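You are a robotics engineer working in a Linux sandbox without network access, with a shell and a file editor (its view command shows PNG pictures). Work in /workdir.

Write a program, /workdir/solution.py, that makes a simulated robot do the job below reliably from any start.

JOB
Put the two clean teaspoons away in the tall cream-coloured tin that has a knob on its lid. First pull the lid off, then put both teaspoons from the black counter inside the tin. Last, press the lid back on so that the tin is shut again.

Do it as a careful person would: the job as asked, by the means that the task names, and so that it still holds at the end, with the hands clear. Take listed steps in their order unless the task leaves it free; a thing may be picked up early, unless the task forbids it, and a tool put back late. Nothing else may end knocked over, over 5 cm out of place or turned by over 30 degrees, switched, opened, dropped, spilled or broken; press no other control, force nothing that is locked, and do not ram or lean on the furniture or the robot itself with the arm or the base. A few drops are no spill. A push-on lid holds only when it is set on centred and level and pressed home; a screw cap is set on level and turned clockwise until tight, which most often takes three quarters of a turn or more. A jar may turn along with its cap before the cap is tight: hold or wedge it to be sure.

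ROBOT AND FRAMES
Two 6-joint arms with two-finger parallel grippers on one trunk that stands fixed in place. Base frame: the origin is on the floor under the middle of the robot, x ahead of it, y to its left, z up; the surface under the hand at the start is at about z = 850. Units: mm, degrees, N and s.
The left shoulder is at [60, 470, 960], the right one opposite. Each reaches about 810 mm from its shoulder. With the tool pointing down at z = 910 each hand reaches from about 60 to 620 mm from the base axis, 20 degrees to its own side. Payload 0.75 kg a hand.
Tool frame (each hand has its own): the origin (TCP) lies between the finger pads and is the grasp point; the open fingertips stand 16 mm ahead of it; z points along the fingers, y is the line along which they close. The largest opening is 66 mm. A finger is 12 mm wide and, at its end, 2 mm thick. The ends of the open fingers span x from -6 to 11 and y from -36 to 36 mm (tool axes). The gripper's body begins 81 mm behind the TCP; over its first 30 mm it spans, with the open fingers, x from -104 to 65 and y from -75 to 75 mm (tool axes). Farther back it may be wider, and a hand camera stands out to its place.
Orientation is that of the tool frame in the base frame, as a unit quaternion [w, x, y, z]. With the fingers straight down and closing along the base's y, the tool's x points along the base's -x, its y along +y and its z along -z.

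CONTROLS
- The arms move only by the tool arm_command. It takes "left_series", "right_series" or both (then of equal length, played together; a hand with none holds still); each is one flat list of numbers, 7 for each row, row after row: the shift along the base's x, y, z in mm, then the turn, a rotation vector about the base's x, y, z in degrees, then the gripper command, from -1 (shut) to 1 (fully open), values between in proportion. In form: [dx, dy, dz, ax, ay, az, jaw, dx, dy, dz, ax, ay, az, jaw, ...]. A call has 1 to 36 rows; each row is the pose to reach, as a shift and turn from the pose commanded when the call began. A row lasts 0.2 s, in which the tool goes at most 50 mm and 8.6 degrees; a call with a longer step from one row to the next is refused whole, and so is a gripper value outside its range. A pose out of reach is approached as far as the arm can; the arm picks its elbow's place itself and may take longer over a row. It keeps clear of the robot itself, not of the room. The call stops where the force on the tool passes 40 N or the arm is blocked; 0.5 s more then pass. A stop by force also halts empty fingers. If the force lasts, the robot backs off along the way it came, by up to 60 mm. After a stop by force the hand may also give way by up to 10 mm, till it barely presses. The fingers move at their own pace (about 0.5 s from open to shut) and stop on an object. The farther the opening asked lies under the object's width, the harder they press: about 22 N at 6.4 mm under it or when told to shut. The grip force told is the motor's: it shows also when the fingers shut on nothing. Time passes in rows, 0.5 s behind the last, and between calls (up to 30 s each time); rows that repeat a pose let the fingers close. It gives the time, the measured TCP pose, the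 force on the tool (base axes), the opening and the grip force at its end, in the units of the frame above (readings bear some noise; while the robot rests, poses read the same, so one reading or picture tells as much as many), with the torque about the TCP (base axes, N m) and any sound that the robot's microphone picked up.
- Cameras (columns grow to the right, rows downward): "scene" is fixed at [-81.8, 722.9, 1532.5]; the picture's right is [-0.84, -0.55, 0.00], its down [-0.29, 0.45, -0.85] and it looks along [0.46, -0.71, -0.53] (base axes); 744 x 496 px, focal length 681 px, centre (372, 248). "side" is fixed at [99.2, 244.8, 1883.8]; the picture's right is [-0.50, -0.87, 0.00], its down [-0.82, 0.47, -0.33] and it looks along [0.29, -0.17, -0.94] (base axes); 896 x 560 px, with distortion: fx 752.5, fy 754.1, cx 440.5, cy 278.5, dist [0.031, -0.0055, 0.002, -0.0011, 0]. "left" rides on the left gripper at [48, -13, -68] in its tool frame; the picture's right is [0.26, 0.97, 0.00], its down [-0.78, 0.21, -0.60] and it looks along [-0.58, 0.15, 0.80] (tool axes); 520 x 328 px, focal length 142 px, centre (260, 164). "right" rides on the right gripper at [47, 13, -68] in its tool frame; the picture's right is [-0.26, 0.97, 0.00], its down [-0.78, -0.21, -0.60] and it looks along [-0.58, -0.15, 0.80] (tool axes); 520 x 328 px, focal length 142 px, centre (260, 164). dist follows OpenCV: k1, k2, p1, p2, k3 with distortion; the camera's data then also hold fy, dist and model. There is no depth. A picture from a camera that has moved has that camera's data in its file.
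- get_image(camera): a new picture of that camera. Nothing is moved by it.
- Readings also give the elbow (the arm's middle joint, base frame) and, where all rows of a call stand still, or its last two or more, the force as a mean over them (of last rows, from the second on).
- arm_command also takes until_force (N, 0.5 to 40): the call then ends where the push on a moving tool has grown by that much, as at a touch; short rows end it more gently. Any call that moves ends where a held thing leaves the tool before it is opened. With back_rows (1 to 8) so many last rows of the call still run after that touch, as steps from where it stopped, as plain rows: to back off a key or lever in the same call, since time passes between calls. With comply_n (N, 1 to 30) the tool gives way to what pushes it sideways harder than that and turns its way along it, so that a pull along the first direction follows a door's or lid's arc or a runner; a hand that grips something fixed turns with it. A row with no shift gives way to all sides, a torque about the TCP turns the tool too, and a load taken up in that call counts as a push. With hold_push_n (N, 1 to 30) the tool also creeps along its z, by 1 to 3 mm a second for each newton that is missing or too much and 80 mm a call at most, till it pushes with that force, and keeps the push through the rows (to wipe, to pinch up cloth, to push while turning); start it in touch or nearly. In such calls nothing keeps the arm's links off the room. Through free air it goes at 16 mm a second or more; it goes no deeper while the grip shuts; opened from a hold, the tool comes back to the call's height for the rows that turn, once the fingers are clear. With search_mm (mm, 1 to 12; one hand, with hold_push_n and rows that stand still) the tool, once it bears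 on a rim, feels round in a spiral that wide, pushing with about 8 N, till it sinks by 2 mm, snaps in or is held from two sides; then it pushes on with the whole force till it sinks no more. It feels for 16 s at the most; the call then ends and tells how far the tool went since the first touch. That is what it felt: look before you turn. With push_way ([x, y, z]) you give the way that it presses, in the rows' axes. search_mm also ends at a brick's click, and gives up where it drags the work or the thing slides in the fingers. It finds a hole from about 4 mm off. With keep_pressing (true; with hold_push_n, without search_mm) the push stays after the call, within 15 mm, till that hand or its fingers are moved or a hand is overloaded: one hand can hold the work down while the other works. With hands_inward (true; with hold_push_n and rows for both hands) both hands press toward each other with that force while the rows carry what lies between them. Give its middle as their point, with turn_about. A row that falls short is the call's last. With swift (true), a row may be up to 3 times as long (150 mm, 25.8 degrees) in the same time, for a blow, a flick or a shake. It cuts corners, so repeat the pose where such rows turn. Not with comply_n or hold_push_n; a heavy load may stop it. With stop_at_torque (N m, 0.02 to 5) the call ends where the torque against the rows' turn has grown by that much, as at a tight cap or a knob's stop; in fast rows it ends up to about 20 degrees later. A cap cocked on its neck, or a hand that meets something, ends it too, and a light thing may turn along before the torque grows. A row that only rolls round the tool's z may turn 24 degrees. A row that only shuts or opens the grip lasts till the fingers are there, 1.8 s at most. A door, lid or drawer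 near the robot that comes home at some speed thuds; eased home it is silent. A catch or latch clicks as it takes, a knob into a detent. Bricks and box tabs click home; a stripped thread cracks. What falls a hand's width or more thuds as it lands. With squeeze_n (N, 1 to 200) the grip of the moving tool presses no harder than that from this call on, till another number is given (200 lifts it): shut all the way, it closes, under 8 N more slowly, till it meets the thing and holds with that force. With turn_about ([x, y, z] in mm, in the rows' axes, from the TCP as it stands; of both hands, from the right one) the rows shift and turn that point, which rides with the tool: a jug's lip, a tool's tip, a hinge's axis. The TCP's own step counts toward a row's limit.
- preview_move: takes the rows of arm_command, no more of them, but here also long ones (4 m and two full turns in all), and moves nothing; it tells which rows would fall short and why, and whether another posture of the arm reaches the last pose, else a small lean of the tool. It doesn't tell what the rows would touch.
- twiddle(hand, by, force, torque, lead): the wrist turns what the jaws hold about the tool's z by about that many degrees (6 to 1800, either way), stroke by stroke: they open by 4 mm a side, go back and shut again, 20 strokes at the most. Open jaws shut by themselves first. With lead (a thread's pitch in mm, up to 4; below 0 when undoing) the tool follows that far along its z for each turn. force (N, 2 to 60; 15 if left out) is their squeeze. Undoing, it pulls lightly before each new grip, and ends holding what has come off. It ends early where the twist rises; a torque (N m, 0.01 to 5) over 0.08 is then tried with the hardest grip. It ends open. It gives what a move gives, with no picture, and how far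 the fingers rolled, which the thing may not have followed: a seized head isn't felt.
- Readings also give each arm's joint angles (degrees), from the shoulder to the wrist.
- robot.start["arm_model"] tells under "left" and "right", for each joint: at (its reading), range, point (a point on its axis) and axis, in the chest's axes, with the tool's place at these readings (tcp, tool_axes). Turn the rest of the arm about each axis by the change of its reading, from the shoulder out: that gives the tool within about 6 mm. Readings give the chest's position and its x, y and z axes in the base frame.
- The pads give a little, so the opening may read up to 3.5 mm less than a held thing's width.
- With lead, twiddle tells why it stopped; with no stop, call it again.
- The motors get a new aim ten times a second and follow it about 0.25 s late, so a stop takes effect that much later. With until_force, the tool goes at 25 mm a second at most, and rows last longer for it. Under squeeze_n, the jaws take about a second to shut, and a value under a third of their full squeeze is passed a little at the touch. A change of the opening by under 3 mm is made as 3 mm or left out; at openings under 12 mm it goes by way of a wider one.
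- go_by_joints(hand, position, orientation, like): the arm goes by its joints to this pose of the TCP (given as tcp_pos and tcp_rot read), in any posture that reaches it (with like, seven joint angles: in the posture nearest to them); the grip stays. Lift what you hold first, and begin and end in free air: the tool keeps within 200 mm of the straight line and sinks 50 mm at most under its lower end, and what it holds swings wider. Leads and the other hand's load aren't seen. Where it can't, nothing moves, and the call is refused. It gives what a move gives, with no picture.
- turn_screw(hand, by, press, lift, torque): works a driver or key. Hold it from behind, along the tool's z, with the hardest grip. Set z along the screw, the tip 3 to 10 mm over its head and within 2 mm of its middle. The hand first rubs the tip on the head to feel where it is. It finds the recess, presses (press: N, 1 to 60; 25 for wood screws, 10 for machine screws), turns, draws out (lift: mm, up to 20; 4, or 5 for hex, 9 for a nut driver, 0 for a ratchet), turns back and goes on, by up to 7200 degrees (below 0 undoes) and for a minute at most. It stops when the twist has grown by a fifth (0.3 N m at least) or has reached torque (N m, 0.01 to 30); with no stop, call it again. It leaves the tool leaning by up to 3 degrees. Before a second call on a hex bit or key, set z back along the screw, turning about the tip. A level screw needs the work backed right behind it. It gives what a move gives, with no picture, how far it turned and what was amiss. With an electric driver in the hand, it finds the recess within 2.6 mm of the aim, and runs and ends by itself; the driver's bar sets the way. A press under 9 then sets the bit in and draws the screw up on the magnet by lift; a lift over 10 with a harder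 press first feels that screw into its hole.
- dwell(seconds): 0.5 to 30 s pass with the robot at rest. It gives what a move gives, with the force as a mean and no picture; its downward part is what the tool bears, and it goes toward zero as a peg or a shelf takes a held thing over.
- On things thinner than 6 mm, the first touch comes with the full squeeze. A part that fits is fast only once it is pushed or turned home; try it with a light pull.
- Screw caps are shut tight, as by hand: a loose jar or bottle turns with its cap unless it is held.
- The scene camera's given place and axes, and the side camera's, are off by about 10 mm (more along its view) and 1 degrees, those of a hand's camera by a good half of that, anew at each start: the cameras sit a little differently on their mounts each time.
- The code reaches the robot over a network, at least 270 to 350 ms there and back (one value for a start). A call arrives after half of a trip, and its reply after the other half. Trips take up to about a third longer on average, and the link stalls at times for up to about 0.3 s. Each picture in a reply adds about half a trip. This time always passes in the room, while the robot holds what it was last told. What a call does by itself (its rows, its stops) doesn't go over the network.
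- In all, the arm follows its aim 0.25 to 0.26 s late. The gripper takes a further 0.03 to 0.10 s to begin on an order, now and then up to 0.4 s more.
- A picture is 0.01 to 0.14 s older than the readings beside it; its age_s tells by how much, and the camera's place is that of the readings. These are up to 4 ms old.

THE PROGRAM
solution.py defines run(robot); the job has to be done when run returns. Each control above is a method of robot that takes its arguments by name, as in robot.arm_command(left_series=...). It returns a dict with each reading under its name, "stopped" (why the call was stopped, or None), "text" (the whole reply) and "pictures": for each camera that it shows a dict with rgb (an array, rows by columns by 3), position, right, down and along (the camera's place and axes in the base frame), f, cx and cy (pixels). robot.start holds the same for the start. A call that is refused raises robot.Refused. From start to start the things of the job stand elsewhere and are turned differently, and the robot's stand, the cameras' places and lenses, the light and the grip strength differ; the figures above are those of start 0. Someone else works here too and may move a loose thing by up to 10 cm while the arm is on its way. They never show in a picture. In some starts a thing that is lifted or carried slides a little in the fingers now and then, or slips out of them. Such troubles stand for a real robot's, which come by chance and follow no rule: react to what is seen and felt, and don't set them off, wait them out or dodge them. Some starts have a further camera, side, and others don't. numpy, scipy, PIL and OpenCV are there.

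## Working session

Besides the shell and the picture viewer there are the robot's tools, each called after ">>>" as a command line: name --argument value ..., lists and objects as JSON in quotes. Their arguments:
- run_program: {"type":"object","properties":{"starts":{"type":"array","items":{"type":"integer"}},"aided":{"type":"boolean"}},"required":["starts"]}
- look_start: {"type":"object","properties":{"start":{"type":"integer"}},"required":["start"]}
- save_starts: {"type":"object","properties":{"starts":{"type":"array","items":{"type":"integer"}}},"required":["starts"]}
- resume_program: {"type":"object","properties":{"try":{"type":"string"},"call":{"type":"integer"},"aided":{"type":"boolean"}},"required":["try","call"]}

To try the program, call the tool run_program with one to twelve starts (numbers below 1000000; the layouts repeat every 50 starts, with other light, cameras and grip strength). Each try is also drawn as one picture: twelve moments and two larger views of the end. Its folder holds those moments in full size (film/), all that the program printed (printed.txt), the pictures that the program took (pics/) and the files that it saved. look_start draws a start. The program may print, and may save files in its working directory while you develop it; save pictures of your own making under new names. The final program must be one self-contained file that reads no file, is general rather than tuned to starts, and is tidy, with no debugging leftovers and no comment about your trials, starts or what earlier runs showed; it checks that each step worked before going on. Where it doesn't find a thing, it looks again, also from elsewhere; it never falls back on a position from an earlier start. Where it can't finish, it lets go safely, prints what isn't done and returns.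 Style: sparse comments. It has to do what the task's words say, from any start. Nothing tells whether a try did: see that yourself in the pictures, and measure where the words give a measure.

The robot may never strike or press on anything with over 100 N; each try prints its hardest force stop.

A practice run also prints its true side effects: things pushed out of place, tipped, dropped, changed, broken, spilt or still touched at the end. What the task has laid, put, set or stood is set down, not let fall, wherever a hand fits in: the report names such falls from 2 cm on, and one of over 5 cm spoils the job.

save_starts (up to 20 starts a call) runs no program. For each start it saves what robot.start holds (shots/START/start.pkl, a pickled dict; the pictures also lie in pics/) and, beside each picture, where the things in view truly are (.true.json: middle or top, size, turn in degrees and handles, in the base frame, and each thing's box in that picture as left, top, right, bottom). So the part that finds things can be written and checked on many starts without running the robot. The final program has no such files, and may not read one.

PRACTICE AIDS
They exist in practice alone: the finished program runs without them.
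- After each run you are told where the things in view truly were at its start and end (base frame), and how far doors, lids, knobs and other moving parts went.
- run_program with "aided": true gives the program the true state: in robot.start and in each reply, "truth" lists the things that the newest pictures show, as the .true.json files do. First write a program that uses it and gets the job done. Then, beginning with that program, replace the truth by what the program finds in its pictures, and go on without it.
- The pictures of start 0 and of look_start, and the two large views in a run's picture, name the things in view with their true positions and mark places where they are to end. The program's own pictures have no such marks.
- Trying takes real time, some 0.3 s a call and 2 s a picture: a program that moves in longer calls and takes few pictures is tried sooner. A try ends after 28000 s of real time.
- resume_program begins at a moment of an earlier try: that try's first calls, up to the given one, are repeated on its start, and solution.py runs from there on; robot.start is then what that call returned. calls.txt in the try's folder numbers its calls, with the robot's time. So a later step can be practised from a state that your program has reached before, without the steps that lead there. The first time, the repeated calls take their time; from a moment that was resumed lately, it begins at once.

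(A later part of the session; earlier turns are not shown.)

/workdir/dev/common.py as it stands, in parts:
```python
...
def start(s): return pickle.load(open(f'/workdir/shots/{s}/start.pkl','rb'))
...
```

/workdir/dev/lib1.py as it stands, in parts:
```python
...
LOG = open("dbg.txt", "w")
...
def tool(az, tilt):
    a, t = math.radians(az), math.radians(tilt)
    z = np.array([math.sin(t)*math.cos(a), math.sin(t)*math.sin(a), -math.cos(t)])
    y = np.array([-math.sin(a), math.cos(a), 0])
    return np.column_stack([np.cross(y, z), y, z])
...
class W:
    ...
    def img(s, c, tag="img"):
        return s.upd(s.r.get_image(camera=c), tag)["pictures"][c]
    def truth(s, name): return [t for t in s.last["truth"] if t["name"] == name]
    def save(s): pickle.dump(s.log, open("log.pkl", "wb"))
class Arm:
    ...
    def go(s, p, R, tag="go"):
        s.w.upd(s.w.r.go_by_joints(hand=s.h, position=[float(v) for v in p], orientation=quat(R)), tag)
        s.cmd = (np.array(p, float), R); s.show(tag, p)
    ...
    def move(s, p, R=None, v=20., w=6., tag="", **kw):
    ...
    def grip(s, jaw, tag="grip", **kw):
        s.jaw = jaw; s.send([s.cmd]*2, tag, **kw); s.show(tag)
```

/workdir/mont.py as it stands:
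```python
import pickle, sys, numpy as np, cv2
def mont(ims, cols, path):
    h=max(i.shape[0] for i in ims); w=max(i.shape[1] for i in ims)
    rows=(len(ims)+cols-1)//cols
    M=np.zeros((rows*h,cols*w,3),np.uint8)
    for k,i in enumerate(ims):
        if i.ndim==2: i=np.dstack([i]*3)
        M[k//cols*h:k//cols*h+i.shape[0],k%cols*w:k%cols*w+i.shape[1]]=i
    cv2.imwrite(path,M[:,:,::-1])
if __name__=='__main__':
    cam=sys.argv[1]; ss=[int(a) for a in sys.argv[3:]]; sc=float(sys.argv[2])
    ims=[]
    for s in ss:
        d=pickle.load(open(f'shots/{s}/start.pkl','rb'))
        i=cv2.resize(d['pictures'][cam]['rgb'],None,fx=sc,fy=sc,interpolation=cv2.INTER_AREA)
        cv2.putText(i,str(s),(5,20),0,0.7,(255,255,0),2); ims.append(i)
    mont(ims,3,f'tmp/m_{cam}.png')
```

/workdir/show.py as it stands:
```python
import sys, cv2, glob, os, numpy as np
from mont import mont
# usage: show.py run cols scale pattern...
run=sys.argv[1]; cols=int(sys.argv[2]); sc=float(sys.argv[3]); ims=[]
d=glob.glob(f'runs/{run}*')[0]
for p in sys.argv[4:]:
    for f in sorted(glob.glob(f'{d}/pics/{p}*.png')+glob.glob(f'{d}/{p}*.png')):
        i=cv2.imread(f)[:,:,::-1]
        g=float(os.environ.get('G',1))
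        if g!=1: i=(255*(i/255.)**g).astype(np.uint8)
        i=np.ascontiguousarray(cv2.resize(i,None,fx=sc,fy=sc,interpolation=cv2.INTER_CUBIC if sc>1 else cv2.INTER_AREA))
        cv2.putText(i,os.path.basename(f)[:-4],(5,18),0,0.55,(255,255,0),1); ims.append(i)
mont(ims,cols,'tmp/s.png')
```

```bash
cd /workdir; cut -c1-210 runs/013*/dbg.txt; G=0.7 python3 show.py 013 3 1 0[4-9][0-9]_left
```

```text
[1] go t=43.6 p=[411.7 293.1 919.2] err=[ -3.3   3.1 -10.8] tilt=24.6 F=[-6.3, 1.2, -5.6] w=0.0 q=[ 14.9   8.4 111.   28.6  57.4  90.2] e=[-0.3  1.1  0.7 -0.  -0.1 -0.4]  
[2] grip t=45.1 p=[411.9 292.3 919.9] err=None tilt=24.6 F=[-3.9, 1.2, -3.1] w=23.0 q=[ 15.    8.4 110.8  28.5  57.5  90.3] e=[-0.2  1.1  0.5 -0.1  0.1 -0.3]  
      [('tea c', [617.0, 98.0, 917.0], -170.0, 0, [850.0, 985.0], None), ('teasp', [423.0, 194.0, 857.0], -88.0, 13, [847.0, 868.0], [[422.0, 213.0, 857.0]])]
[4]  t=47.1 p=[420.9 260.2 884.4] err=[ 0.2  0.9 -0.2] tilt=24.7 F=[-11.0, 5.7, 1.4] w=23.0 q=[ 19.4  14.5 110.   30.4  50.3  92.7] e=[-0.1  0.3  0.6 -0.7  0.5  0.2]  
[6] dz4 t=49.7 p=[421.5 258.4 869.7] err=[ 0.8 -0.9  1.1] tilt=24.8 F=[3.4, -0.4, 5.6] w=23.0 q=[ 19.7  16.1 111.   31.8  47.6  90.5] e=[ 0.1  0.1 -0.1 -0.6  0.1  0.2]  
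[7] dz-4 t=51.5 p=[422.7 259.1 862.7] err=[ 2.  -0.2  2.1] tilt=25.3 F=[3.3, -0.2, 9.2] w=23.0 q=[ 19.3  17.1 111.3  33.1  46.8  89.2] e=[-0.1  0.1 -0.2  0.1  0.4 -0.1]  
[8] dz-9 t=53.0 p=[423.7 258.2 862. ] err=[ 3.  -1.1  6.4] tilt=25.6 F=[4.4, 0.9, 13.8] w=23.8 q=[ 19.4  17.  111.6  33.6  45.9  89.1] e=[-0.2 -0.5 -0.1  0.1  0.2  0.4]  
[10] grip t=54.9 p=[423.4 256.3 862.8] err=None tilt=25.8 F=[1.6, -0.6, 12.2] w=0.0 q=[ 19.6  16.9 111.6  33.8  45.7  88.9] e=[ 0.  -0.6 -0.1  0.4  0.1  0.2]  
[12]  t=57.2 p=[423.8 256.6 905.5] err=[0.4 0.3 2.7] tilt=25.7 F=[-1.6, -0.9, -9.6] w=0.0 q=[ 19.7  12.1 109.1  30.3  51.4  94. ] e=[ 0.1  2.   0.8 -0.1 -0.3  0. ]  
      [('tea c', [617.0, 98.0, 917.0], -170.0, 0, [850.0, 985.0], None), ('teasp', [430.0, 193.0, 857.0], -88.0, 5, [849.0, 865.0], [[429.0, 212.0, 857.0]])]
[15]  t=60.8 p=[ 428.6  271.3 1052.3] err=[-1.4  1.3  2.3] tilt=25.3 F=[0.5, -1.1, -9.2] w=0.0 q=[ 17.4   4.2  90.   24.2  77.4 105.4] e=[ 0.   1.7  1.5  0.3 -0.7 -0.7]  
[16]  t=66.0 p=[ 469.3  231.8 1112.9] err=[-0.7  1.8  2.9] tilt=20.0 F=[3.2, -2.1, -3.6] w=0.0 q=[29.7  9.9 69.4  1.2 80.7 -3.8] e=[-0.2  2.2  0.5  0.   0.7  0.3]  
      [('tea c', [617.0, 98.0, 917.0], -170.0, 0, [850.0, 985.0], None), ('teasp', [430.0, 193.0, 857.0], -88.0, 5, [849.0, 865.0], [[429.0, 212.0, 857.0]])]
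[18]  t=68.9 p=[ 560.2  138.2 1135.5] err=[0.2 1.2 0.5] tilt=54.9 F=[-5.8, 4.7, 1.0] w=0.0 q=[33.5 15.5 71.3  0.1 38.4 -0.2] e=[-0.2  0.1  0.7  0.2  0.5 -0.1]  
      [('tea c', [617.0, 98.0, 917.0], -170.0, 0, [850.0, 985.0], None), ('teasp', [430.0, 193.0, 857.0], -88.0, 5, [849.0, 865.0], [[429.0, 212.0, 857.0]])]
[21]  t=71.7 p=[ 617.2   99.2 1131.2] err=[ 0.2  1.2 -3.8] tilt=56.4 F=[-20.4, 14.7, -10.8] w=0.0 q=[33.8 31.8 47.  -0.6 44.9  0.3] e=[-0.1  0.3  1.  -0.4  0.2  0.2]  
      [('tea c', [617.0, 98.0, 917.0], -170.0, 0, [850.0, 985.0], None), ('teasp', [430.0, 193.0, 857.0], -88.0, 5, [849.0, 865.0], [[429.0, 212.0, 857.0]])]
```

View /workdir/tmp/s.png

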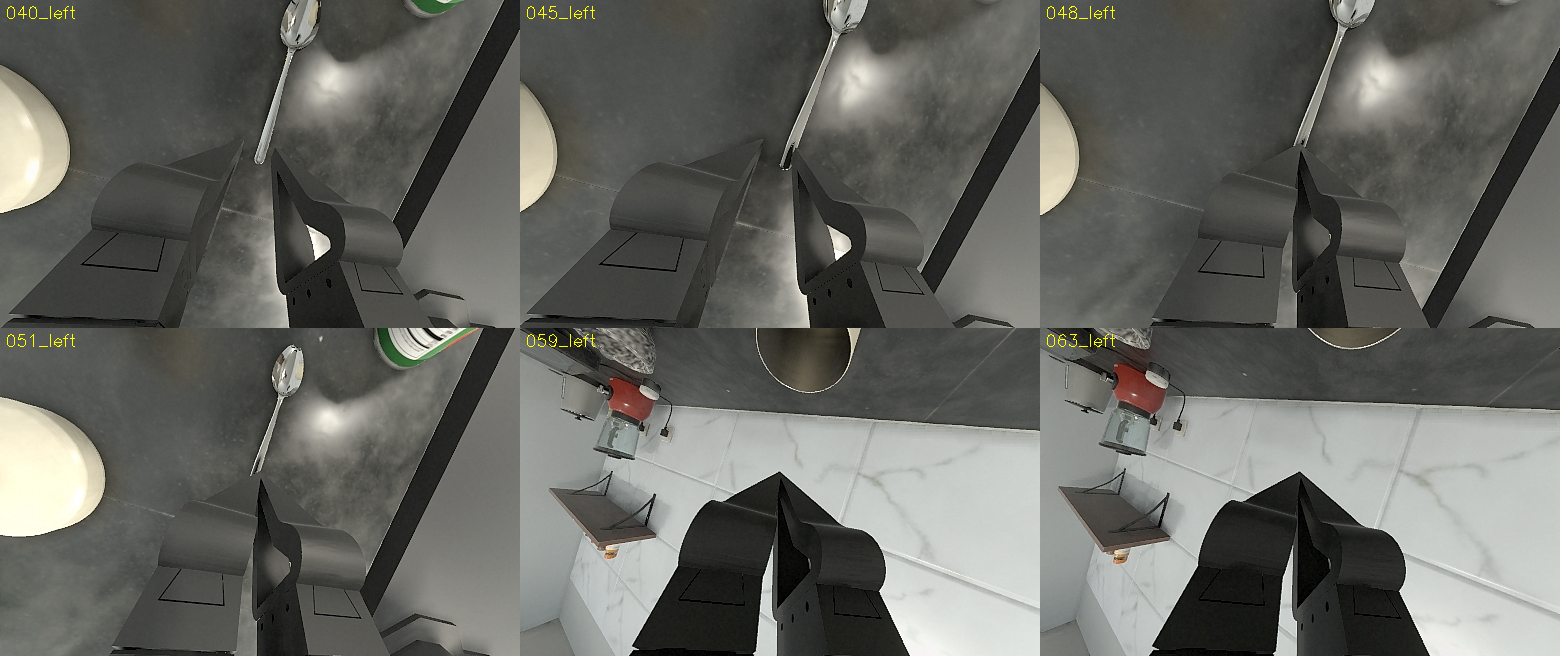

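```bash
cd /workdir; ls; ls dev runs; cat dev/lib1.py
```

```text
dev
mont.py
pics
runs
shots
show.py
solution.py
start0
tmp
tools_summ.py
dev:
common.py
e1.py
e2.py
e3.py
e4.py
e5.py
e6.py
e7.py
e8.py
e9.py
fingfit.py
kin0.py
lib0.py
lib1.py
model1.py
model5.py

runs:
004_start1
005_start1
006_start1
006_start4
007_start1
008_start1
009_start0
009_start12
009_start17
009_start2
009_start25
009_start33
009_start4
009_start9
010_start1
011_start1
012_start5
013_start5
import math, pickle
import numpy as np
import cv2
from scipy.spatial.transform import Rotation as Rot
np.set_printoptions(suppress=True, precision=1, linewidth=200)
LOG = open("dbg.txt", "w")
SH = {"left": np.array([60., 470., 960.]), "right": np.array([60., -470., 960.])}
LAG_NEG = np.array([.12, 2.5, .75, .2, .25, .1])
LAG_POS = np.array([-.1, .18, .1, -.2, -.1, -.1])

def tool(az, tilt):
    a, t = math.radians(az), math.radians(tilt)
    z = np.array([math.sin(t)*math.cos(a), math.sin(t)*math.sin(a), -math.cos(t)])
    y = np.array([-math.sin(a), math.cos(a), 0])
    return np.column_stack([np.cross(y, z), y, z])
def azim(h, p):
    return math.degrees(math.atan2(p[1]-SH[h][1], p[0]-SH[h][0]))
def rv(R): return Rot.from_matrix(R).as_rotvec(degrees=True)
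def rm(v): return Rot.from_rotvec(v, degrees=True).as_matrix()
class Kin:
    J = [0, 1, 3, 4, 5, 6]
    def __init__(s, m, chest):
        s.at = np.array(m["at"])[s.J]; s.rng = np.array(m["range"])[s.J]
        s.pt = np.array(m["point"])[s.J] + chest
        s.ax = np.array(m["axis"])[s.J]; s.ax /= np.linalg.norm(s.ax, axis=1)[:, None]
        s.tcp = np.array(m["tcp"]) + chest
        s.R0 = Rot.from_matrix(np.array(m["tool_axes"]).T).as_matrix()
    def fk(s, q, jac=False):
        R = np.eye(3); t = np.zeros(3); A = []; P = []
        Rs = Rot.from_rotvec(s.ax*np.radians(q-s.at)[:, None]).as_matrix()
        for j in range(6):
            A.append(R@s.ax[j]); P.append(R@s.pt[j]+t)
            t = t + R@(s.pt[j]-Rs[j]@s.pt[j]); R = R@Rs[j]
        p = R@s.tcp+t
        if not jac: return p, R@s.R0
        A = np.array(A); P = np.array(P)
        return p, R@s.R0, np.vstack([np.cross(A, p-P).T*math.pi/180, A.T])
    def ik(s, p, R, q):
        q = np.array(q, float)
        for _ in range(60):
            p0, R0, J = s.fk(q, True)
            e = np.r_[p-p0, Rot.from_matrix(R@R0.T).as_rotvec(degrees=True)]
            if np.abs(e).max() < 1e-3: break
            d = np.linalg.solve(J.T@J+1e-5*np.eye(6), J.T@e)
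            q += d*min(1, 15/np.abs(d).max())
        return q
def quat(R):
    x, y, z, w = Rot.from_matrix(R).as_quat(); return [float(w), float(x), float(y), float(z)]
class W:
    def __init__(s, robot):
        s.r = robot; s.last = dict(robot.start); s.log = []; s.n = 0
    def upd(s, r, tag=""):
        s.last.update(r); s.last["heard"] = r.get("heard"); s.n += 1; s.log.append((tag, dict(s.last), ))
        return r
    def img(s, c, tag="img"):
        return s.upd(s.r.get_image(camera=c), tag)["pictures"][c]
    def truth(s, name): return [t for t in s.last["truth"] if t["name"] == name]
    def save(s): pickle.dump(s.log, open("log.pkl", "wb"))
class Arm:
    def __init__(s, w, h, model):
        s.w = w; s.h = h; s.K = Kin(model[h], np.array([0, 0, 960.])); s.jaw = 1.; s.cmd = None
    @property
    def p(s): return np.array(s.w.last[s.h+"_tcp_pos"], float)
    @property
    def R(s):
        w, x, y, z = s.w.last[s.h+"_tcp_rot"]; return Rot.from_quat([x, y, z, w]).as_matrix()
    @property
    def q(s): return s.K.ik(s.p, s.R, np.array(s.w.last[s.h+"_joint angles"])[Kin.J])
    def show(s, tag="", goal=None):
        l = s.w.last; R = s.R; h = s.h
        e = s.q-s.K.ik(*s.cmd, s.q) if s.cmd else None
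        print(f"[{s.w.n}] {tag} t={l['t']} p={s.p} err={None if goal is None else s.p-goal} tilt={math.degrees(math.acos(-R[2,2])):.1f} F={l[h+'_wrist_force']} w={l[h+'_grip_width']} q={s.q} e={e} {l.get('stopped') or ''} {l.get('heard') or ''}", file=LOG, flush=True)
    def go(s, p, R, tag="go"):
        s.w.upd(s.w.r.go_by_joints(hand=s.h, position=[float(v) for v in p], orientation=quat(R)), tag)
        s.cmd = (np.array(p, float), R); s.show(tag, p)
    def send(s, poses, tag="", **kw):
        for i in range(0, len(poses), 36):
            part = poses[i:i+36]; rows = []
            for p, R in part: rows += list(p-s.cmd[0])+list(rv(R@s.cmd[1].T))+[s.jaw]
            r = s.w.upd(s.w.r.arm_command(**{s.h+"_series": [float(x) for x in rows]}, **kw), tag)
            s.cmd = part[-1]
            if r["stopped"]: print("STOP", r["text"]); break
    def move(s, p, R=None, v=20., w=6., tag="", **kw):
        p = np.array(p, float); p0, R0, q = s.p, s.R, s.q
        R = R0 if R is None else R
        t = rv(R@R0.T); n = max(2, math.ceil(np.linalg.norm(p-p0)/v), math.ceil(np.linalg.norm(t)/w))
        lag = np.clip(q-s.K.ik(*s.cmd, q), LAG_POS, LAG_NEG); ref = q.copy(); poses = []
        for i in range(1, n+1):
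            q = s.K.ik(p0+(p-p0)*i/n, rm(t*i/n)@R0, q); d = q-ref
            lag = np.where(d > .08, LAG_POS, np.where(d < -.08, LAG_NEG, lag))
            ref = np.where(np.abs(d) > .08, q, ref)
            poses.append(s.K.fk(q-lag))
        s.send(poses, tag, **kw); s.show(tag, p)
    def grip(s, jaw, tag="grip", **kw):
        s.jaw = jaw; s.send([s.cmd]*2, tag, **kw); s.show(tag)
```

```bash
cd /workdir; cat dev/common.py; cat dev/fingfit.py; cat show.py; cat mont.py; cat dev/model5.py | head -30
```

```text
import pickle, json, glob, math, os, sys
import numpy as np, cv2
from scipy.spatial.transform import Rotation as Rot
np.set_printoptions(suppress=True, precision=1, linewidth=200)
def qR(q): w,x,y,z=q; return Rot.from_quat([x,y,z,w]).as_matrix()
def start(s): return pickle.load(open(f'/workdir/shots/{s}/start.pkl','rb'))
def loadpic(f):
    p=json.load(open(f[:-4]+'.json')); p={k:(np.array(v) if isinstance(v,list) else v) for k,v in p.items()}
    p['rgb']=np.ascontiguousarray(cv2.imread(f)[:,:,::-1]); return p
def truth(s):
    th={}
    for f in glob.glob(f'/workdir/shots/{s%50}/pics/*.true.json'):
        for t in json.load(open(f))['things']:
            if 'centre' in t: th[(t['name'],tuple(t['centre']))]=t
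    return list(th.values())
def mount(d,h):
    p=d['pictures'][h]; R=qR(d[h+'_tcp_rot']); t=np.array(d[h+'_tcp_pos'])
    return R.T@(p['position']-t), R.T@np.column_stack([p['right'],p['down'],p['along']])
import sys; sys.path.insert(0,'/workdir/dev')
from common import *
from scipy.ndimage import map_coordinates
from scipy.optimize import least_squares
def nominal(h):
    s=1 if h=='left' else -1
    t=np.array([47.6,-12.6*s,-68.2]); a=-t/np.linalg.norm(t); a=np.array([-.578,.153*s,.801]); a/=np.linalg.norm(a)
    r=np.array([.2557*s,.9668,0]); r-=a*(r@a); r/=np.linalg.norm(r)
    return t,np.column_stack([r,np.cross(a,r),a])
def segs(m,w):
    out=[]
    for s in(1,-1):
        f=np.array([1,s,1]); g=np.array([0,w/2,0])
        A=(m[0:3]+g)*f; B=(m[3:6]+g)*f; A2=(m[10:13]+g)*f
        out+=[(A2+np.array([m[6],m[7],-1])*f*22,A2,s),(A,B,s),(B,B+np.array([m[8],m[9],-1])*f*45,s)]
    return out
def proj(P,t,R):
    c=(P-t)@R; return np.stack([260+142.1*c[...,0]/c[...,2]-.5,164+142.1*c[...,1]/c[...,2]-.5],-1)
N=[10,4,14]
def samples(m,w,t,R):
    P=[];Nn=[]
    for k,(a,b,s) in enumerate(segs(m,w)):
        u=np.linspace(*[(0,.9),(.25,.75),(.06,1)][k%3],N[k%3])[:,None]; p=proj(a+(b-a)*u,t,R)
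        d=p[-1]-p[0]; d/=np.linalg.norm(d); n=np.array([-d[1],d[0]])*s
        P.append(p); Nn.append(np.tile(n,(len(p),1)))
    return np.vstack(P),np.vstack(Nn)
def at(I,p): return map_coordinates(I,[p[...,1],p[...,0]],order=1,mode='nearest')
def edges(I,P,Nn,r):
    u=np.arange(-r-1,r+1.01,.25); v=at(I,P[:,None]+Nn[:,None]*u[None,:,None])
    g=v[:,8:]-v[:,:-8]; uu=u[4:-4]; k=g.argmax(1); gm=g.max(1)
    wgt=np.clip(g-.6*gm[:,None],0,None)*(np.abs(uu[None]-uu[k][:,None])<2)
    return (wgt*uu).sum(1)/(wgt.sum(1)+1e-9),gm
data=[]
for r in ['008_start1']+[os.path.basename(x) for x in sorted(glob.glob('/workdir/runs/009_*'))]:
    for h in('left','right'):
        fs=sorted(glob.glob(f'/workdir/runs/{r}/pics/*{h}.png'))[1:4]
        ws=[66,43,20 if r[:3]=='008' else 23]
        data.append((r,h,[(w,cv2.GaussianBlur(cv2.imread(f).max(2).astype(np.float32),(0,0),.5),f) for w,f in zip(ws,fs)]))
m=np.array([8,0,16,-4,0,16,.45,.45,-.2,0,8,1,16.])
X=[]
for r,h,ims in data:
    t,R=nominal(h); best=(-1,)
    for dx in range(-12,13,2):
      for dy in range(-12,13,2):
        for dz in range(-21,22,3):
            tt=t+R@[dx,dy,dz]; sc=0
            for w,I,f in ims[:1]:
                P,Nn=samples(m,w,tt,R); sc+=np.clip(at(I,P+3*Nn)-at(I,P-3*Nn),-40,40).mean()
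            if sc>best[0]: best=(sc,dx,dy,dz)
    X.append([*best[1:],0,0,0]); 
X=np.array(X,float)
def cam(h,x):
    t,R=nominal(h); return t+R@x[:3],R@Rot.from_rotvec(x[3:],degrees=True).as_matrix()
for it,rad in enumerate([8,8,6,5,4,3,2,2]):
    obs=[]
    for (r,h,ims),x in zip(data,X):
        for w,I,f in ims:
            P,Nn=samples(m,w,*cam(h,x)); d,g=edges(I,P,Nn,rad); obs.append((P+Nn*d[:,None],Nn,g>25))
    def res(z):
        mm=z[:13]; XX=z[13:].reshape(-1,6); o=[]; k=0
        for (r,h,ims),x in zip(data,XX):
            c=cam(h,x)
            for w,I,f in ims:
                P,_=samples(mm,w,*c); E,Nn,ok=obs[k]; k+=1; o.append(((P-E)*Nn).sum(1)*ok)
            o.append(x/[8,8,16,.7,.7,.7]*.5)
        o.append([(mm[2]-16)*5,(mm[12]-16)*5,(mm[5]-16)*.1,(mm[10]-mm[0])*.1,(mm[6]-.3)*2])
        return np.concatenate(o)
    z=np.r_[m,X.ravel()]
    r0=res(z); J=np.zeros((len(r0),len(z)))
    for i in range(len(z)):
        zz=z.copy(); zz[i]+=1e-4; J[:,i]=(res(zz)-r0)/1e-4
    d=np.zeros(len(z))
    for _ in range(5):
        ww=1/np.sqrt(1+((r0+J@d)/(rad/6))**2); d=-np.linalg.solve(J.T@(J*ww[:,None])+1e-3*np.eye(len(z)),J.T@(r0*ww))
    z=z+d; m=z[:13]; X=z[13:].reshape(-1,6)
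    rr=res(z); print(np.round(m,2).tolist(),np.median(np.abs(rr[rr!=0])))
for (r,h,_),x in zip(data,X): print(r,h,x)
print(X.mean(0),X.std(0))
pickle.dump((m,{(r,h):cam(h,x) for (r,h,_),x in zip(data,X)}),open('/workdir/tmp/fing.pkl','wb'))
sys.path.insert(0,'/workdir'); from mont import mont
out=[]
for (r,h,ims),x in list(zip(data,X))[::3]:
    for w,I,f in ims[::2]:
        i=cv2.resize(cv2.imread(f)[70:250,150:370,::-1],None,fx=1.7,fy=1.7)
        for p in samples(m,w,*cam(h,x))[0]: cv2.circle(i,tuple(int(v) for v in (p+.5-[150,70])*1.7),1,(255,0,0),-1)
        out.append(i)
mont(out,4,'/workdir/tmp/s.png')
import sys, cv2, glob, os, numpy as np
from mont import mont
# usage: show.py run cols scale pattern...
run=sys.argv[1]; cols=int(sys.argv[2]); sc=float(sys.argv[3]); ims=[]
d=glob.glob(f'runs/{run}*')[0]
for p in sys.argv[4:]:
    for f in sorted(glob.glob(f'{d}/pics/{p}*.png')+glob.glob(f'{d}/{p}*.png')):
        i=cv2.imread(f)[:,:,::-1]
        g=float(os.environ.get('G',1))
        if g!=1: i=(255*(i/255.)**g).astype(np.uint8)
        i=np.ascontiguousarray(cv2.resize(i,None,fx=sc,fy=sc,interpolation=cv2.INTER_CUBIC if sc>1 else cv2.INTER_AREA))
        cv2.putText(i,os.path.basename(f)[:-4],(5,18),0,0.55,(255,255,0),1); ims.append(i)
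mont(ims,cols,'tmp/s.png')
import pickle, sys, numpy as np, cv2
def mont(ims, cols, path):
    h=max(i.shape[0] for i in ims); w=max(i.shape[1] for i in ims)
    rows=(len(ims)+cols-1)//cols
    M=np.zeros((rows*h,cols*w,3),np.uint8)
    for k,i in enumerate(ims):
        if i.ndim==2: i=np.dstack([i]*3)
        M[k//cols*h:k//cols*h+i.shape[0],k%cols*w:k%cols*w+i.shape[1]]=i
    cv2.imwrite(path,M[:,:,::-1])
if __name__=='__main__':
    cam=sys.argv[1]; ss=[int(a) for a in sys.argv[3:]]; sc=float(sys.argv[2])
    ims=[]
    for s in ss:
        d=pickle.load(open(f'shots/{s}/start.pkl','rb'))
        i=cv2.resize(d['pictures'][cam]['rgb'],None,fx=sc,fy=sc,interpolation=cv2.INTER_AREA)
        cv2.putText(i,str(s),(5,20),0,0.7,(255,255,0),2); ims.append(i)
    mont(ims,3,f'tmp/m_{cam}.png')
MODEL = {'left': {'at': [49.89, 10.84, 0.0, 53.95, -0.01, 115.82, 49.8], 'range': [[-175.0, 175.0], [-104.0, 70.0], [0.0, 0.0], [2.0, 178.0], [-175.0, 175.0], [-105.0, 126.0], [-175.0, 175.0]], 'point': [[60.0, 470.0, -48.1], [60.0, 470.0, 0.0], [60.0, 470.0, 0.0], [134.0, 382.1, 283.4], [250.6, 243.7, 368.6], [308.9, 174.5, 411.2], [308.2, 175.4, 306.5]], 'axis': [[0.0, 0.0, -1.0], [0.7648, 0.6443, 0.0], [0.0, 0.0, 0.0], [0.7648, 0.6443, 0.0], [-0.5829, 0.692, -0.4259], [0.7647, 0.6443, 0.0002], [0.0068, -0.0083, 0.9999]], 'slides': [False, False, False, False, False, False, False], 'tcp': [307.7, 176.2, 211.5], 'tool_axes': [[-1.0, 0.0007, 0.006], [0.0008, 1.0, 0.0083], [-0.006, 0.0083, -0.9999]]}, 'right': {'at': [60.37, 27.66, 0.0, 26.94, 0.02, 125.49, 60.31], 'range': [[-175.0, 175.0], [-104.0, 70.0], [0.0, 0.0], [2.0, 178.0], [-175.0, 175.0], [-105.0, 126.0], [-175.0, 175.0]], 'point': [[60.0, -470.0, -48.0], [60.0, -470.0, 0.0], [60.0, -470.0, 0.0], [154.9, -303.1, 238.1], [235.5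, -161.4, 353.9], [275.8, -90.6, 411.9], [275.7, -90.7, 307.1]], 'axis': [[0.0, 0.0, 1.0], [-0.8692, 0.4944, 0.0], [0.0, 0.0, 0.0], [-0.8692, 0.4944, 0.0], [0.403, 0.7085, 0.5793], [-0.8693, 0.4943, 0.0003], [-0.001, -0.0012, -1.0]], 'slides': [False, False, False, False, False, False, False], 'tcp': [275.7, -90.8, 212.1], 'tool_axes': [[-1.0, -0.0004, 0.0002], [-0.0004, 1.0, -0.0012], [-0.0002, -0.0012, -1.0]]}}
```

```bash
cd /workdir; cat dev/e8.py; echo ------; cat dev/e9.py; echo -----; cat runs/013_start5/dbg.txt; ls runs/013_start5/pics runs/012_start5/pics
```

```text
def st(w, cam="side"):
    w.img(cam)
    print("     ", [(t["name"][:5], t["centre"], t["tilt"], t["foot_top_z"]) for t in w.last["truth"] if t["name"] in ("lid", "tea canister", "teaspoon")], file=LOG)
def run(robot):
    w = W(robot); a = Arm(w, "left", robot.start["arm_model"]); h = "left"
    pickle.dump(robot.start["arm_model"], open("model.pkl", "wb"))
    tin = np.array(w.truth("tea canister")[0]["centre"]); sp = max([np.array(t["centre"]) for t in w.truth("teaspoon")], key=lambda p: p[1])
    k = np.array([tin[0], tin[1], 1013.]); R = tool(azim(h, k), 45)
    g = k - R@[3, 0, 2]
    a.go(g-50*R[:, 2]+[0, 0, 10], R); a.move(g-25*R[:, 2], R); a.move(g, R, v=8); w.img(h)
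    a.grip(-1); w.img(h)
    a.move(a.p+[0, 0, 45], v=6); st(w)
    d = np.array([610, 300, 0.]); R2 = tool(azim(h, d), 45)
    a.move(d+[0, 0, a.p[2]], R2); a.move(d+[0, 0, 915], R2); st(w)
    a.move(d+[0, 0, 885], R2, v=5); st(w)
    a.grip(1); a.move(a.p-40*R2[:, 2]+[0, 0, 30]); a.move([430, 340, 1020], tool(-20, 10))
    # spoon
    beta = 25; R = tool(90, -beta); tip = np.array([-1.3, 0, 15.5])
    g = np.array([sp[0], sp[1]+60, 850])-R@tip
    a.jaw = -.15
    a.move(g+[0, 0, 110], R); a.move(g+[0, 0, 20], R); w.img(h)
    for dz in (6, 2, -2, -6):
        a.move(g+[0, 0, dz], R, v=3, tag=f"dz{dz}")
    w.img(h)
    a.grip(-1); w.img(h)
    a.move(a.p+[0, 0, 40], v=10); st(w); w.img(h); w.img("scene")
    w.save()
------
def st(w, cam="side"):
    w.img(cam)
    print("     ", [(t["name"][:5], t["centre"], t["yaw"], t["tilt"], t["foot_top_z"], t.get("handles")) for t in w.last["truth"] if t["name"] in ("teaspoon", "tea canister") and t["centre"][1] > -50], file=LOG)
def run(robot):
    w = W(robot); a = Arm(w, "left", MODEL); h = "left"; a.jaw = -1; a.cmd = (a.p, a.R)
    a.go([415, 290, 930], a.R); a.grip(-.3); st(w)
    t = max(w.truth("teaspoon"), key=lambda t: t["centre"][1]); sp = np.array(t["centre"])
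    beta = 25; R = tool(t["yaw"]+180, -beta); tip = np.array([-1.3, 0, 15.5]); u = np.array([math.cos(math.radians(t["yaw"])), math.sin(math.radians(t["yaw"])), 0])
    g = np.array([sp[0], sp[1], 850])-60*u-R@tip
    a.move(g+[0, 0, 20], R); w.img(h)
    for dz in (4, -4, -9):
        a.move(g+[0, 0, dz], R, v=3, tag=f"dz{dz}")
    w.img(h)
    a.grip(-1); w.img(h)
    a.move(a.p+[0, 0, 40], v=10); st(w); w.img(h)
    az = azim(h, [617, 98]); 
    a.move([430, 270, 1050], R); a.move([470, 230, 1110], tool(az, 20)); st(w)
    a.move([560, 137, 1135], tool(az, 55)); st(w); w.img(h)
    a.move([617, 98, 1135], tool(az, 57)); st(w); w.img(h); w.img("scene")
    w.save()
-----
[1] go t=43.6 p=[411.7 293.1 919.2] err=[ -3.3   3.1 -10.8] tilt=24.6 F=[-6.3, 1.2, -5.6] w=0.0 q=[ 14.9   8.4 111.   28.6  57.4  90.2] e=[-0.3  1.1  0.7 -0.  -0.1 -0.4]  
[2] grip t=45.1 p=[411.9 292.3 919.9] err=None tilt=24.6 F=[-3.9, 1.2, -3.1] w=23.0 q=[ 15.    8.4 110.8  28.5  57.5  90.3] e=[-0.2  1.1  0.5 -0.1  0.1 -0.3]  
      [('tea c', [617.0, 98.0, 917.0], -170.0, 0, [850.0, 985.0], None), ('teasp', [423.0, 194.0, 857.0], -88.0, 13, [847.0, 868.0], [[422.0, 213.0, 857.0]])]
[4]  t=47.1 p=[420.9 260.2 884.4] err=[ 0.2  0.9 -0.2] tilt=24.7 F=[-11.0, 5.7, 1.4] w=23.0 q=[ 19.4  14.5 110.   30.4  50.3  92.7] e=[-0.1  0.3  0.6 -0.7  0.5  0.2]  
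[6] dz4 t=49.7 p=[421.5 258.4 869.7] err=[ 0.8 -0.9  1.1] tilt=24.8 F=[3.4, -0.4, 5.6] w=23.0 q=[ 19.7  16.1 111.   31.8  47.6  90.5] e=[ 0.1  0.1 -0.1 -0.6  0.1  0.2]  
[7] dz-4 t=51.5 p=[422.7 259.1 862.7] err=[ 2.  -0.2  2.1] tilt=25.3 F=[3.3, -0.2, 9.2] w=23.0 q=[ 19.3  17.1 111.3  33.1  46.8  89.2] e=[-0.1  0.1 -0.2  0.1  0.4 -0.1]  
[8] dz-9 t=53.0 p=[423.7 258.2 862. ] err=[ 3.  -1.1  6.4] tilt=25.6 F=[4.4, 0.9, 13.8] w=23.8 q=[ 19.4  17.  111.6  33.6  45.9  89.1] e=[-0.2 -0.5 -0.1  0.1  0.2  0.4]  
[10] grip t=54.9 p=[423.4 256.3 862.8] err=None tilt=25.8 F=[1.6, -0.6, 12.2] w=0.0 q=[ 19.6  16.9 111.6  33.8  45.7  88.9] e=[ 0.  -0.6 -0.1  0.4  0.1  0.2]  
[12]  t=57.2 p=[423.8 256.6 905.5] err=[0.4 0.3 2.7] tilt=25.7 F=[-1.6, -0.9, -9.6] w=0.0 q=[ 19.7  12.1 109.1  30.3  51.4  94. ] e=[ 0.1  2.   0.8 -0.1 -0.3  0. ]  
      [('tea c', [617.0, 98.0, 917.0], -170.0, 0, [850.0, 985.0], None), ('teasp', [430.0, 193.0, 857.0], -88.0, 5, [849.0, 865.0], [[429.0, 212.0, 857.0]])]
[15]  t=60.8 p=[ 428.6  271.3 1052.3] err=[-1.4  1.3  2.3] tilt=25.3 F=[0.5, -1.1, -9.2] w=0.0 q=[ 17.4   4.2  90.   24.2  77.4 105.4] e=[ 0.   1.7  1.5  0.3 -0.7 -0.7]  
[16]  t=66.0 p=[ 469.3  231.8 1112.9] err=[-0.7  1.8  2.9] tilt=20.0 F=[3.2, -2.1, -3.6] w=0.0 q=[29.7  9.9 69.4  1.2 80.7 -3.8] e=[-0.2  2.2  0.5  0.   0.7  0.3]  
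      [('tea c', [617.0, 98.0, 917.0], -170.0, 0, [850.0, 985.0], None), ('teasp', [430.0, 193.0, 857.0], -88.0, 5, [849.0, 865.0], [[429.0, 212.0, 857.0]])]
[18]  t=68.9 p=[ 560.2  138.2 1135.5] err=[0.2 1.2 0.5] tilt=54.9 F=[-5.8, 4.7, 1.0] w=0.0 q=[33.5 15.5 71.3  0.1 38.4 -0.2] e=[-0.2  0.1  0.7  0.2  0.5 -0.1]  
      [('tea c', [617.0, 98.0, 917.0], -170.0, 0, [850.0, 985.0], None), ('teasp', [430.0, 193.0, 857.0], -88.0, 5, [849.0, 865.0], [[429.0, 212.0, 857.0]])]
[21]  t=71.7 p=[ 617.2   99.2 1131.2] err=[ 0.2  1.2 -3.8] tilt=56.4 F=[-20.4, 14.7, -10.8] w=0.0 q=[33.8 31.8 47.  -0.6 44.9  0.3] e=[-0.1  0.3  1.  -0.4  0.2  0.2]  
      [('tea c', [617.0, 98.0, 917.0], -170.0, 0, [850.0, 985.0], None), ('teasp', [430.0, 193.0, 857.0], -88.0, 5, [849.0, 865.0], [[429.0, 212.0, 857.0]])]
runs/012_start5/pics:
000_left.json
000_left.png
000_right.json
000_right.png
000_scene.json
000_scene.png
000_side.json
000_side.png
005_left.json
005_left.png
007_left.json
007_left.png
010_side.json
010_side.png
014_side.json
014_side.png
016_side.json
016_side.png
024_left.json
024_left.png
030_left.json
030_left.png
032_left.json
032_left.png
035_side.json
035_side.png
036_left.json
036_left.png
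037_scene.json
037_scene.png

runs/013_start5/pics:
038_side.json
038_side.png
040_left.json
040_left.png
045_left.json
045_left.png
048_left.json
048_left.png
050_side.json
050_side.png
051_left.json
051_left.png
056_side.json
056_side.png
058_side.json
058_side.png
059_left.json
059_left.png
062_side.json
062_side.png
063_left.json
063_left.png
064_scene.json
064_scene.png
```

View /workdir/start0/pics/000_side.png

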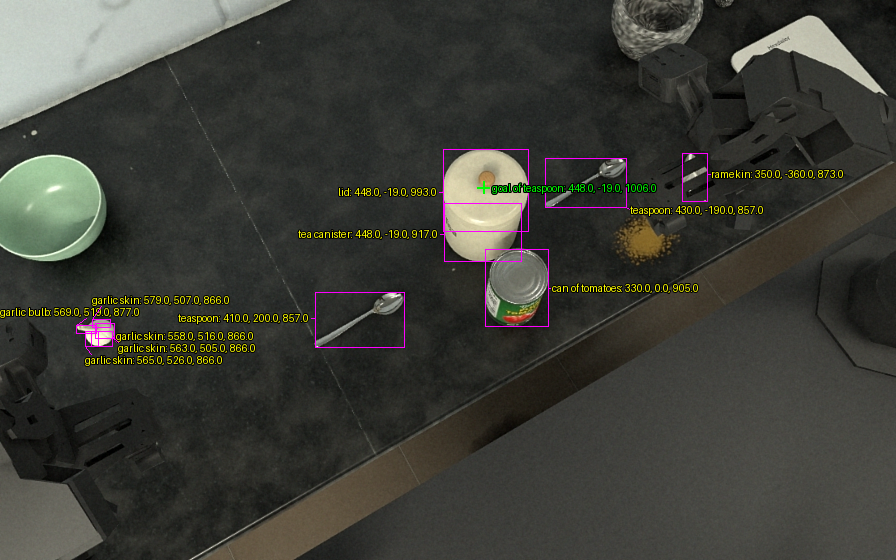

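```bash
cd /workdir; cat > dev/e10.py <<'EOF'
def st(w, cam="side"):
    w.img(cam)
    print("     ", [(t["name"][:5], t["centre"], t["yaw"], t["tilt"], t["foot_top_z"], t.get("handles")) for t in w.last["truth"] if t["name"] in ("teaspoon",) and t["centre"][1] > 50], file=LOG)
def run(robot):
    w = W(robot); a = Arm(w, "left", robot.start["arm_model"]); h = "left"
    a.go([420, 330, 1000], tool(45, 0)); a.grip(-.2)
    for beta, d in ((0, 45), (0, 25), (0, 12), (15, 25), (15, 15), (25, 25), (25, 40)):
        st(w)
        t = max(w.truth("teaspoon"), key=lambda t: t["centre"][1]); sp = np.array(t["centre"])
        R = tool(t["yaw"]+180, -beta); tip = np.array([-1.3, 0, 15.5]) if beta else np.array([3.5, 0, 16]); u = np.array([math.cos(math.radians(t["yaw"])), math.sin(math.radians(t["yaw"])), 0])
        g = np.array([sp[0], sp[1], 850])-(70-d)*u-R@tip
        a.move(g+[0, 0, 80], R, tag=f"== {beta} {d}")
        a.move(g+[0, 0, 20], R)
        for dz in (3, -3, -6):
            a.move(g+[0, 0, dz], R, v=3, tag=f"dz{dz}")
        w.img(h)
        a.grip(-1); w.img(h); p = a.p
        a.move(a.p+[0, 0, 40], v=10); st(w); w.img(h)
        a.move(p, v=8); a.grip(-.2); a.move(p+[0, 0, 60]); a.move([420, 380, 1000])
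    w.save()
EOF
cat dev/lib1.py dev/e10.py > solution.py
```

```text
(no output)
```

>>> run_program --starts '[1]' --aided true

```text
start 1: the program ran to its end; ended at 165 s after 114 calls; force stops 0; side effects: none; picture: runs/014_start1/film.png
truly, at the start (base frame, mm): tea canister middle [569.0, -12.0, 917.0], turned 75.0 degrees; teaspoon middle [410.0, 150.0, 857.0], turned -90.0 degrees; teaspoon middle [430.0, -240.0, 857.0], turned -90.0 degrees; can of tomatoes middle [330.0, -50.0, 905.0], turned -90.0 degrees; lid middle [569.0, -12.0, 993.0], turned 75.0 degrees; ramekin middle [350.0, -410.0, 873.0], turned -90.0 degrees
truly, at the end (base frame, mm): tea canister middle [569.0, -12.0, 917.0], turned 75.0 degrees; teaspoon middle [462.0, 148.0, 857.0], turned -81.0 degrees; teaspoon middle [430.0, -240.0, 857.0], turned -90.0 degrees; garlic bulb middle [569.0, 469.0, 877.0], turned -90.0 degrees; garlic skin middle [558.0, 467.0, 866.0], turned -90.0 degrees; garlic skin middle [563.0, 456.0, 866.0], turned -90.0 degrees; garlic skin middle [578.0, 457.0, 866.0], turned -90.0 degrees; garlic skin middle [579.0, 474.0, 866.0], turned -90.0 degrees; can of tomatoes middle [330.0, -50.0, 905.0], turned -90.0 degrees; bowl middle [750.0, 450.0, 884.0], turned -90.0 degrees; lid middle [569.0, -12.0, 993.0], turned 75.0 degrees; ramekin middle [350.0, -410.0, 873.0], turned -90.0 degrees
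```

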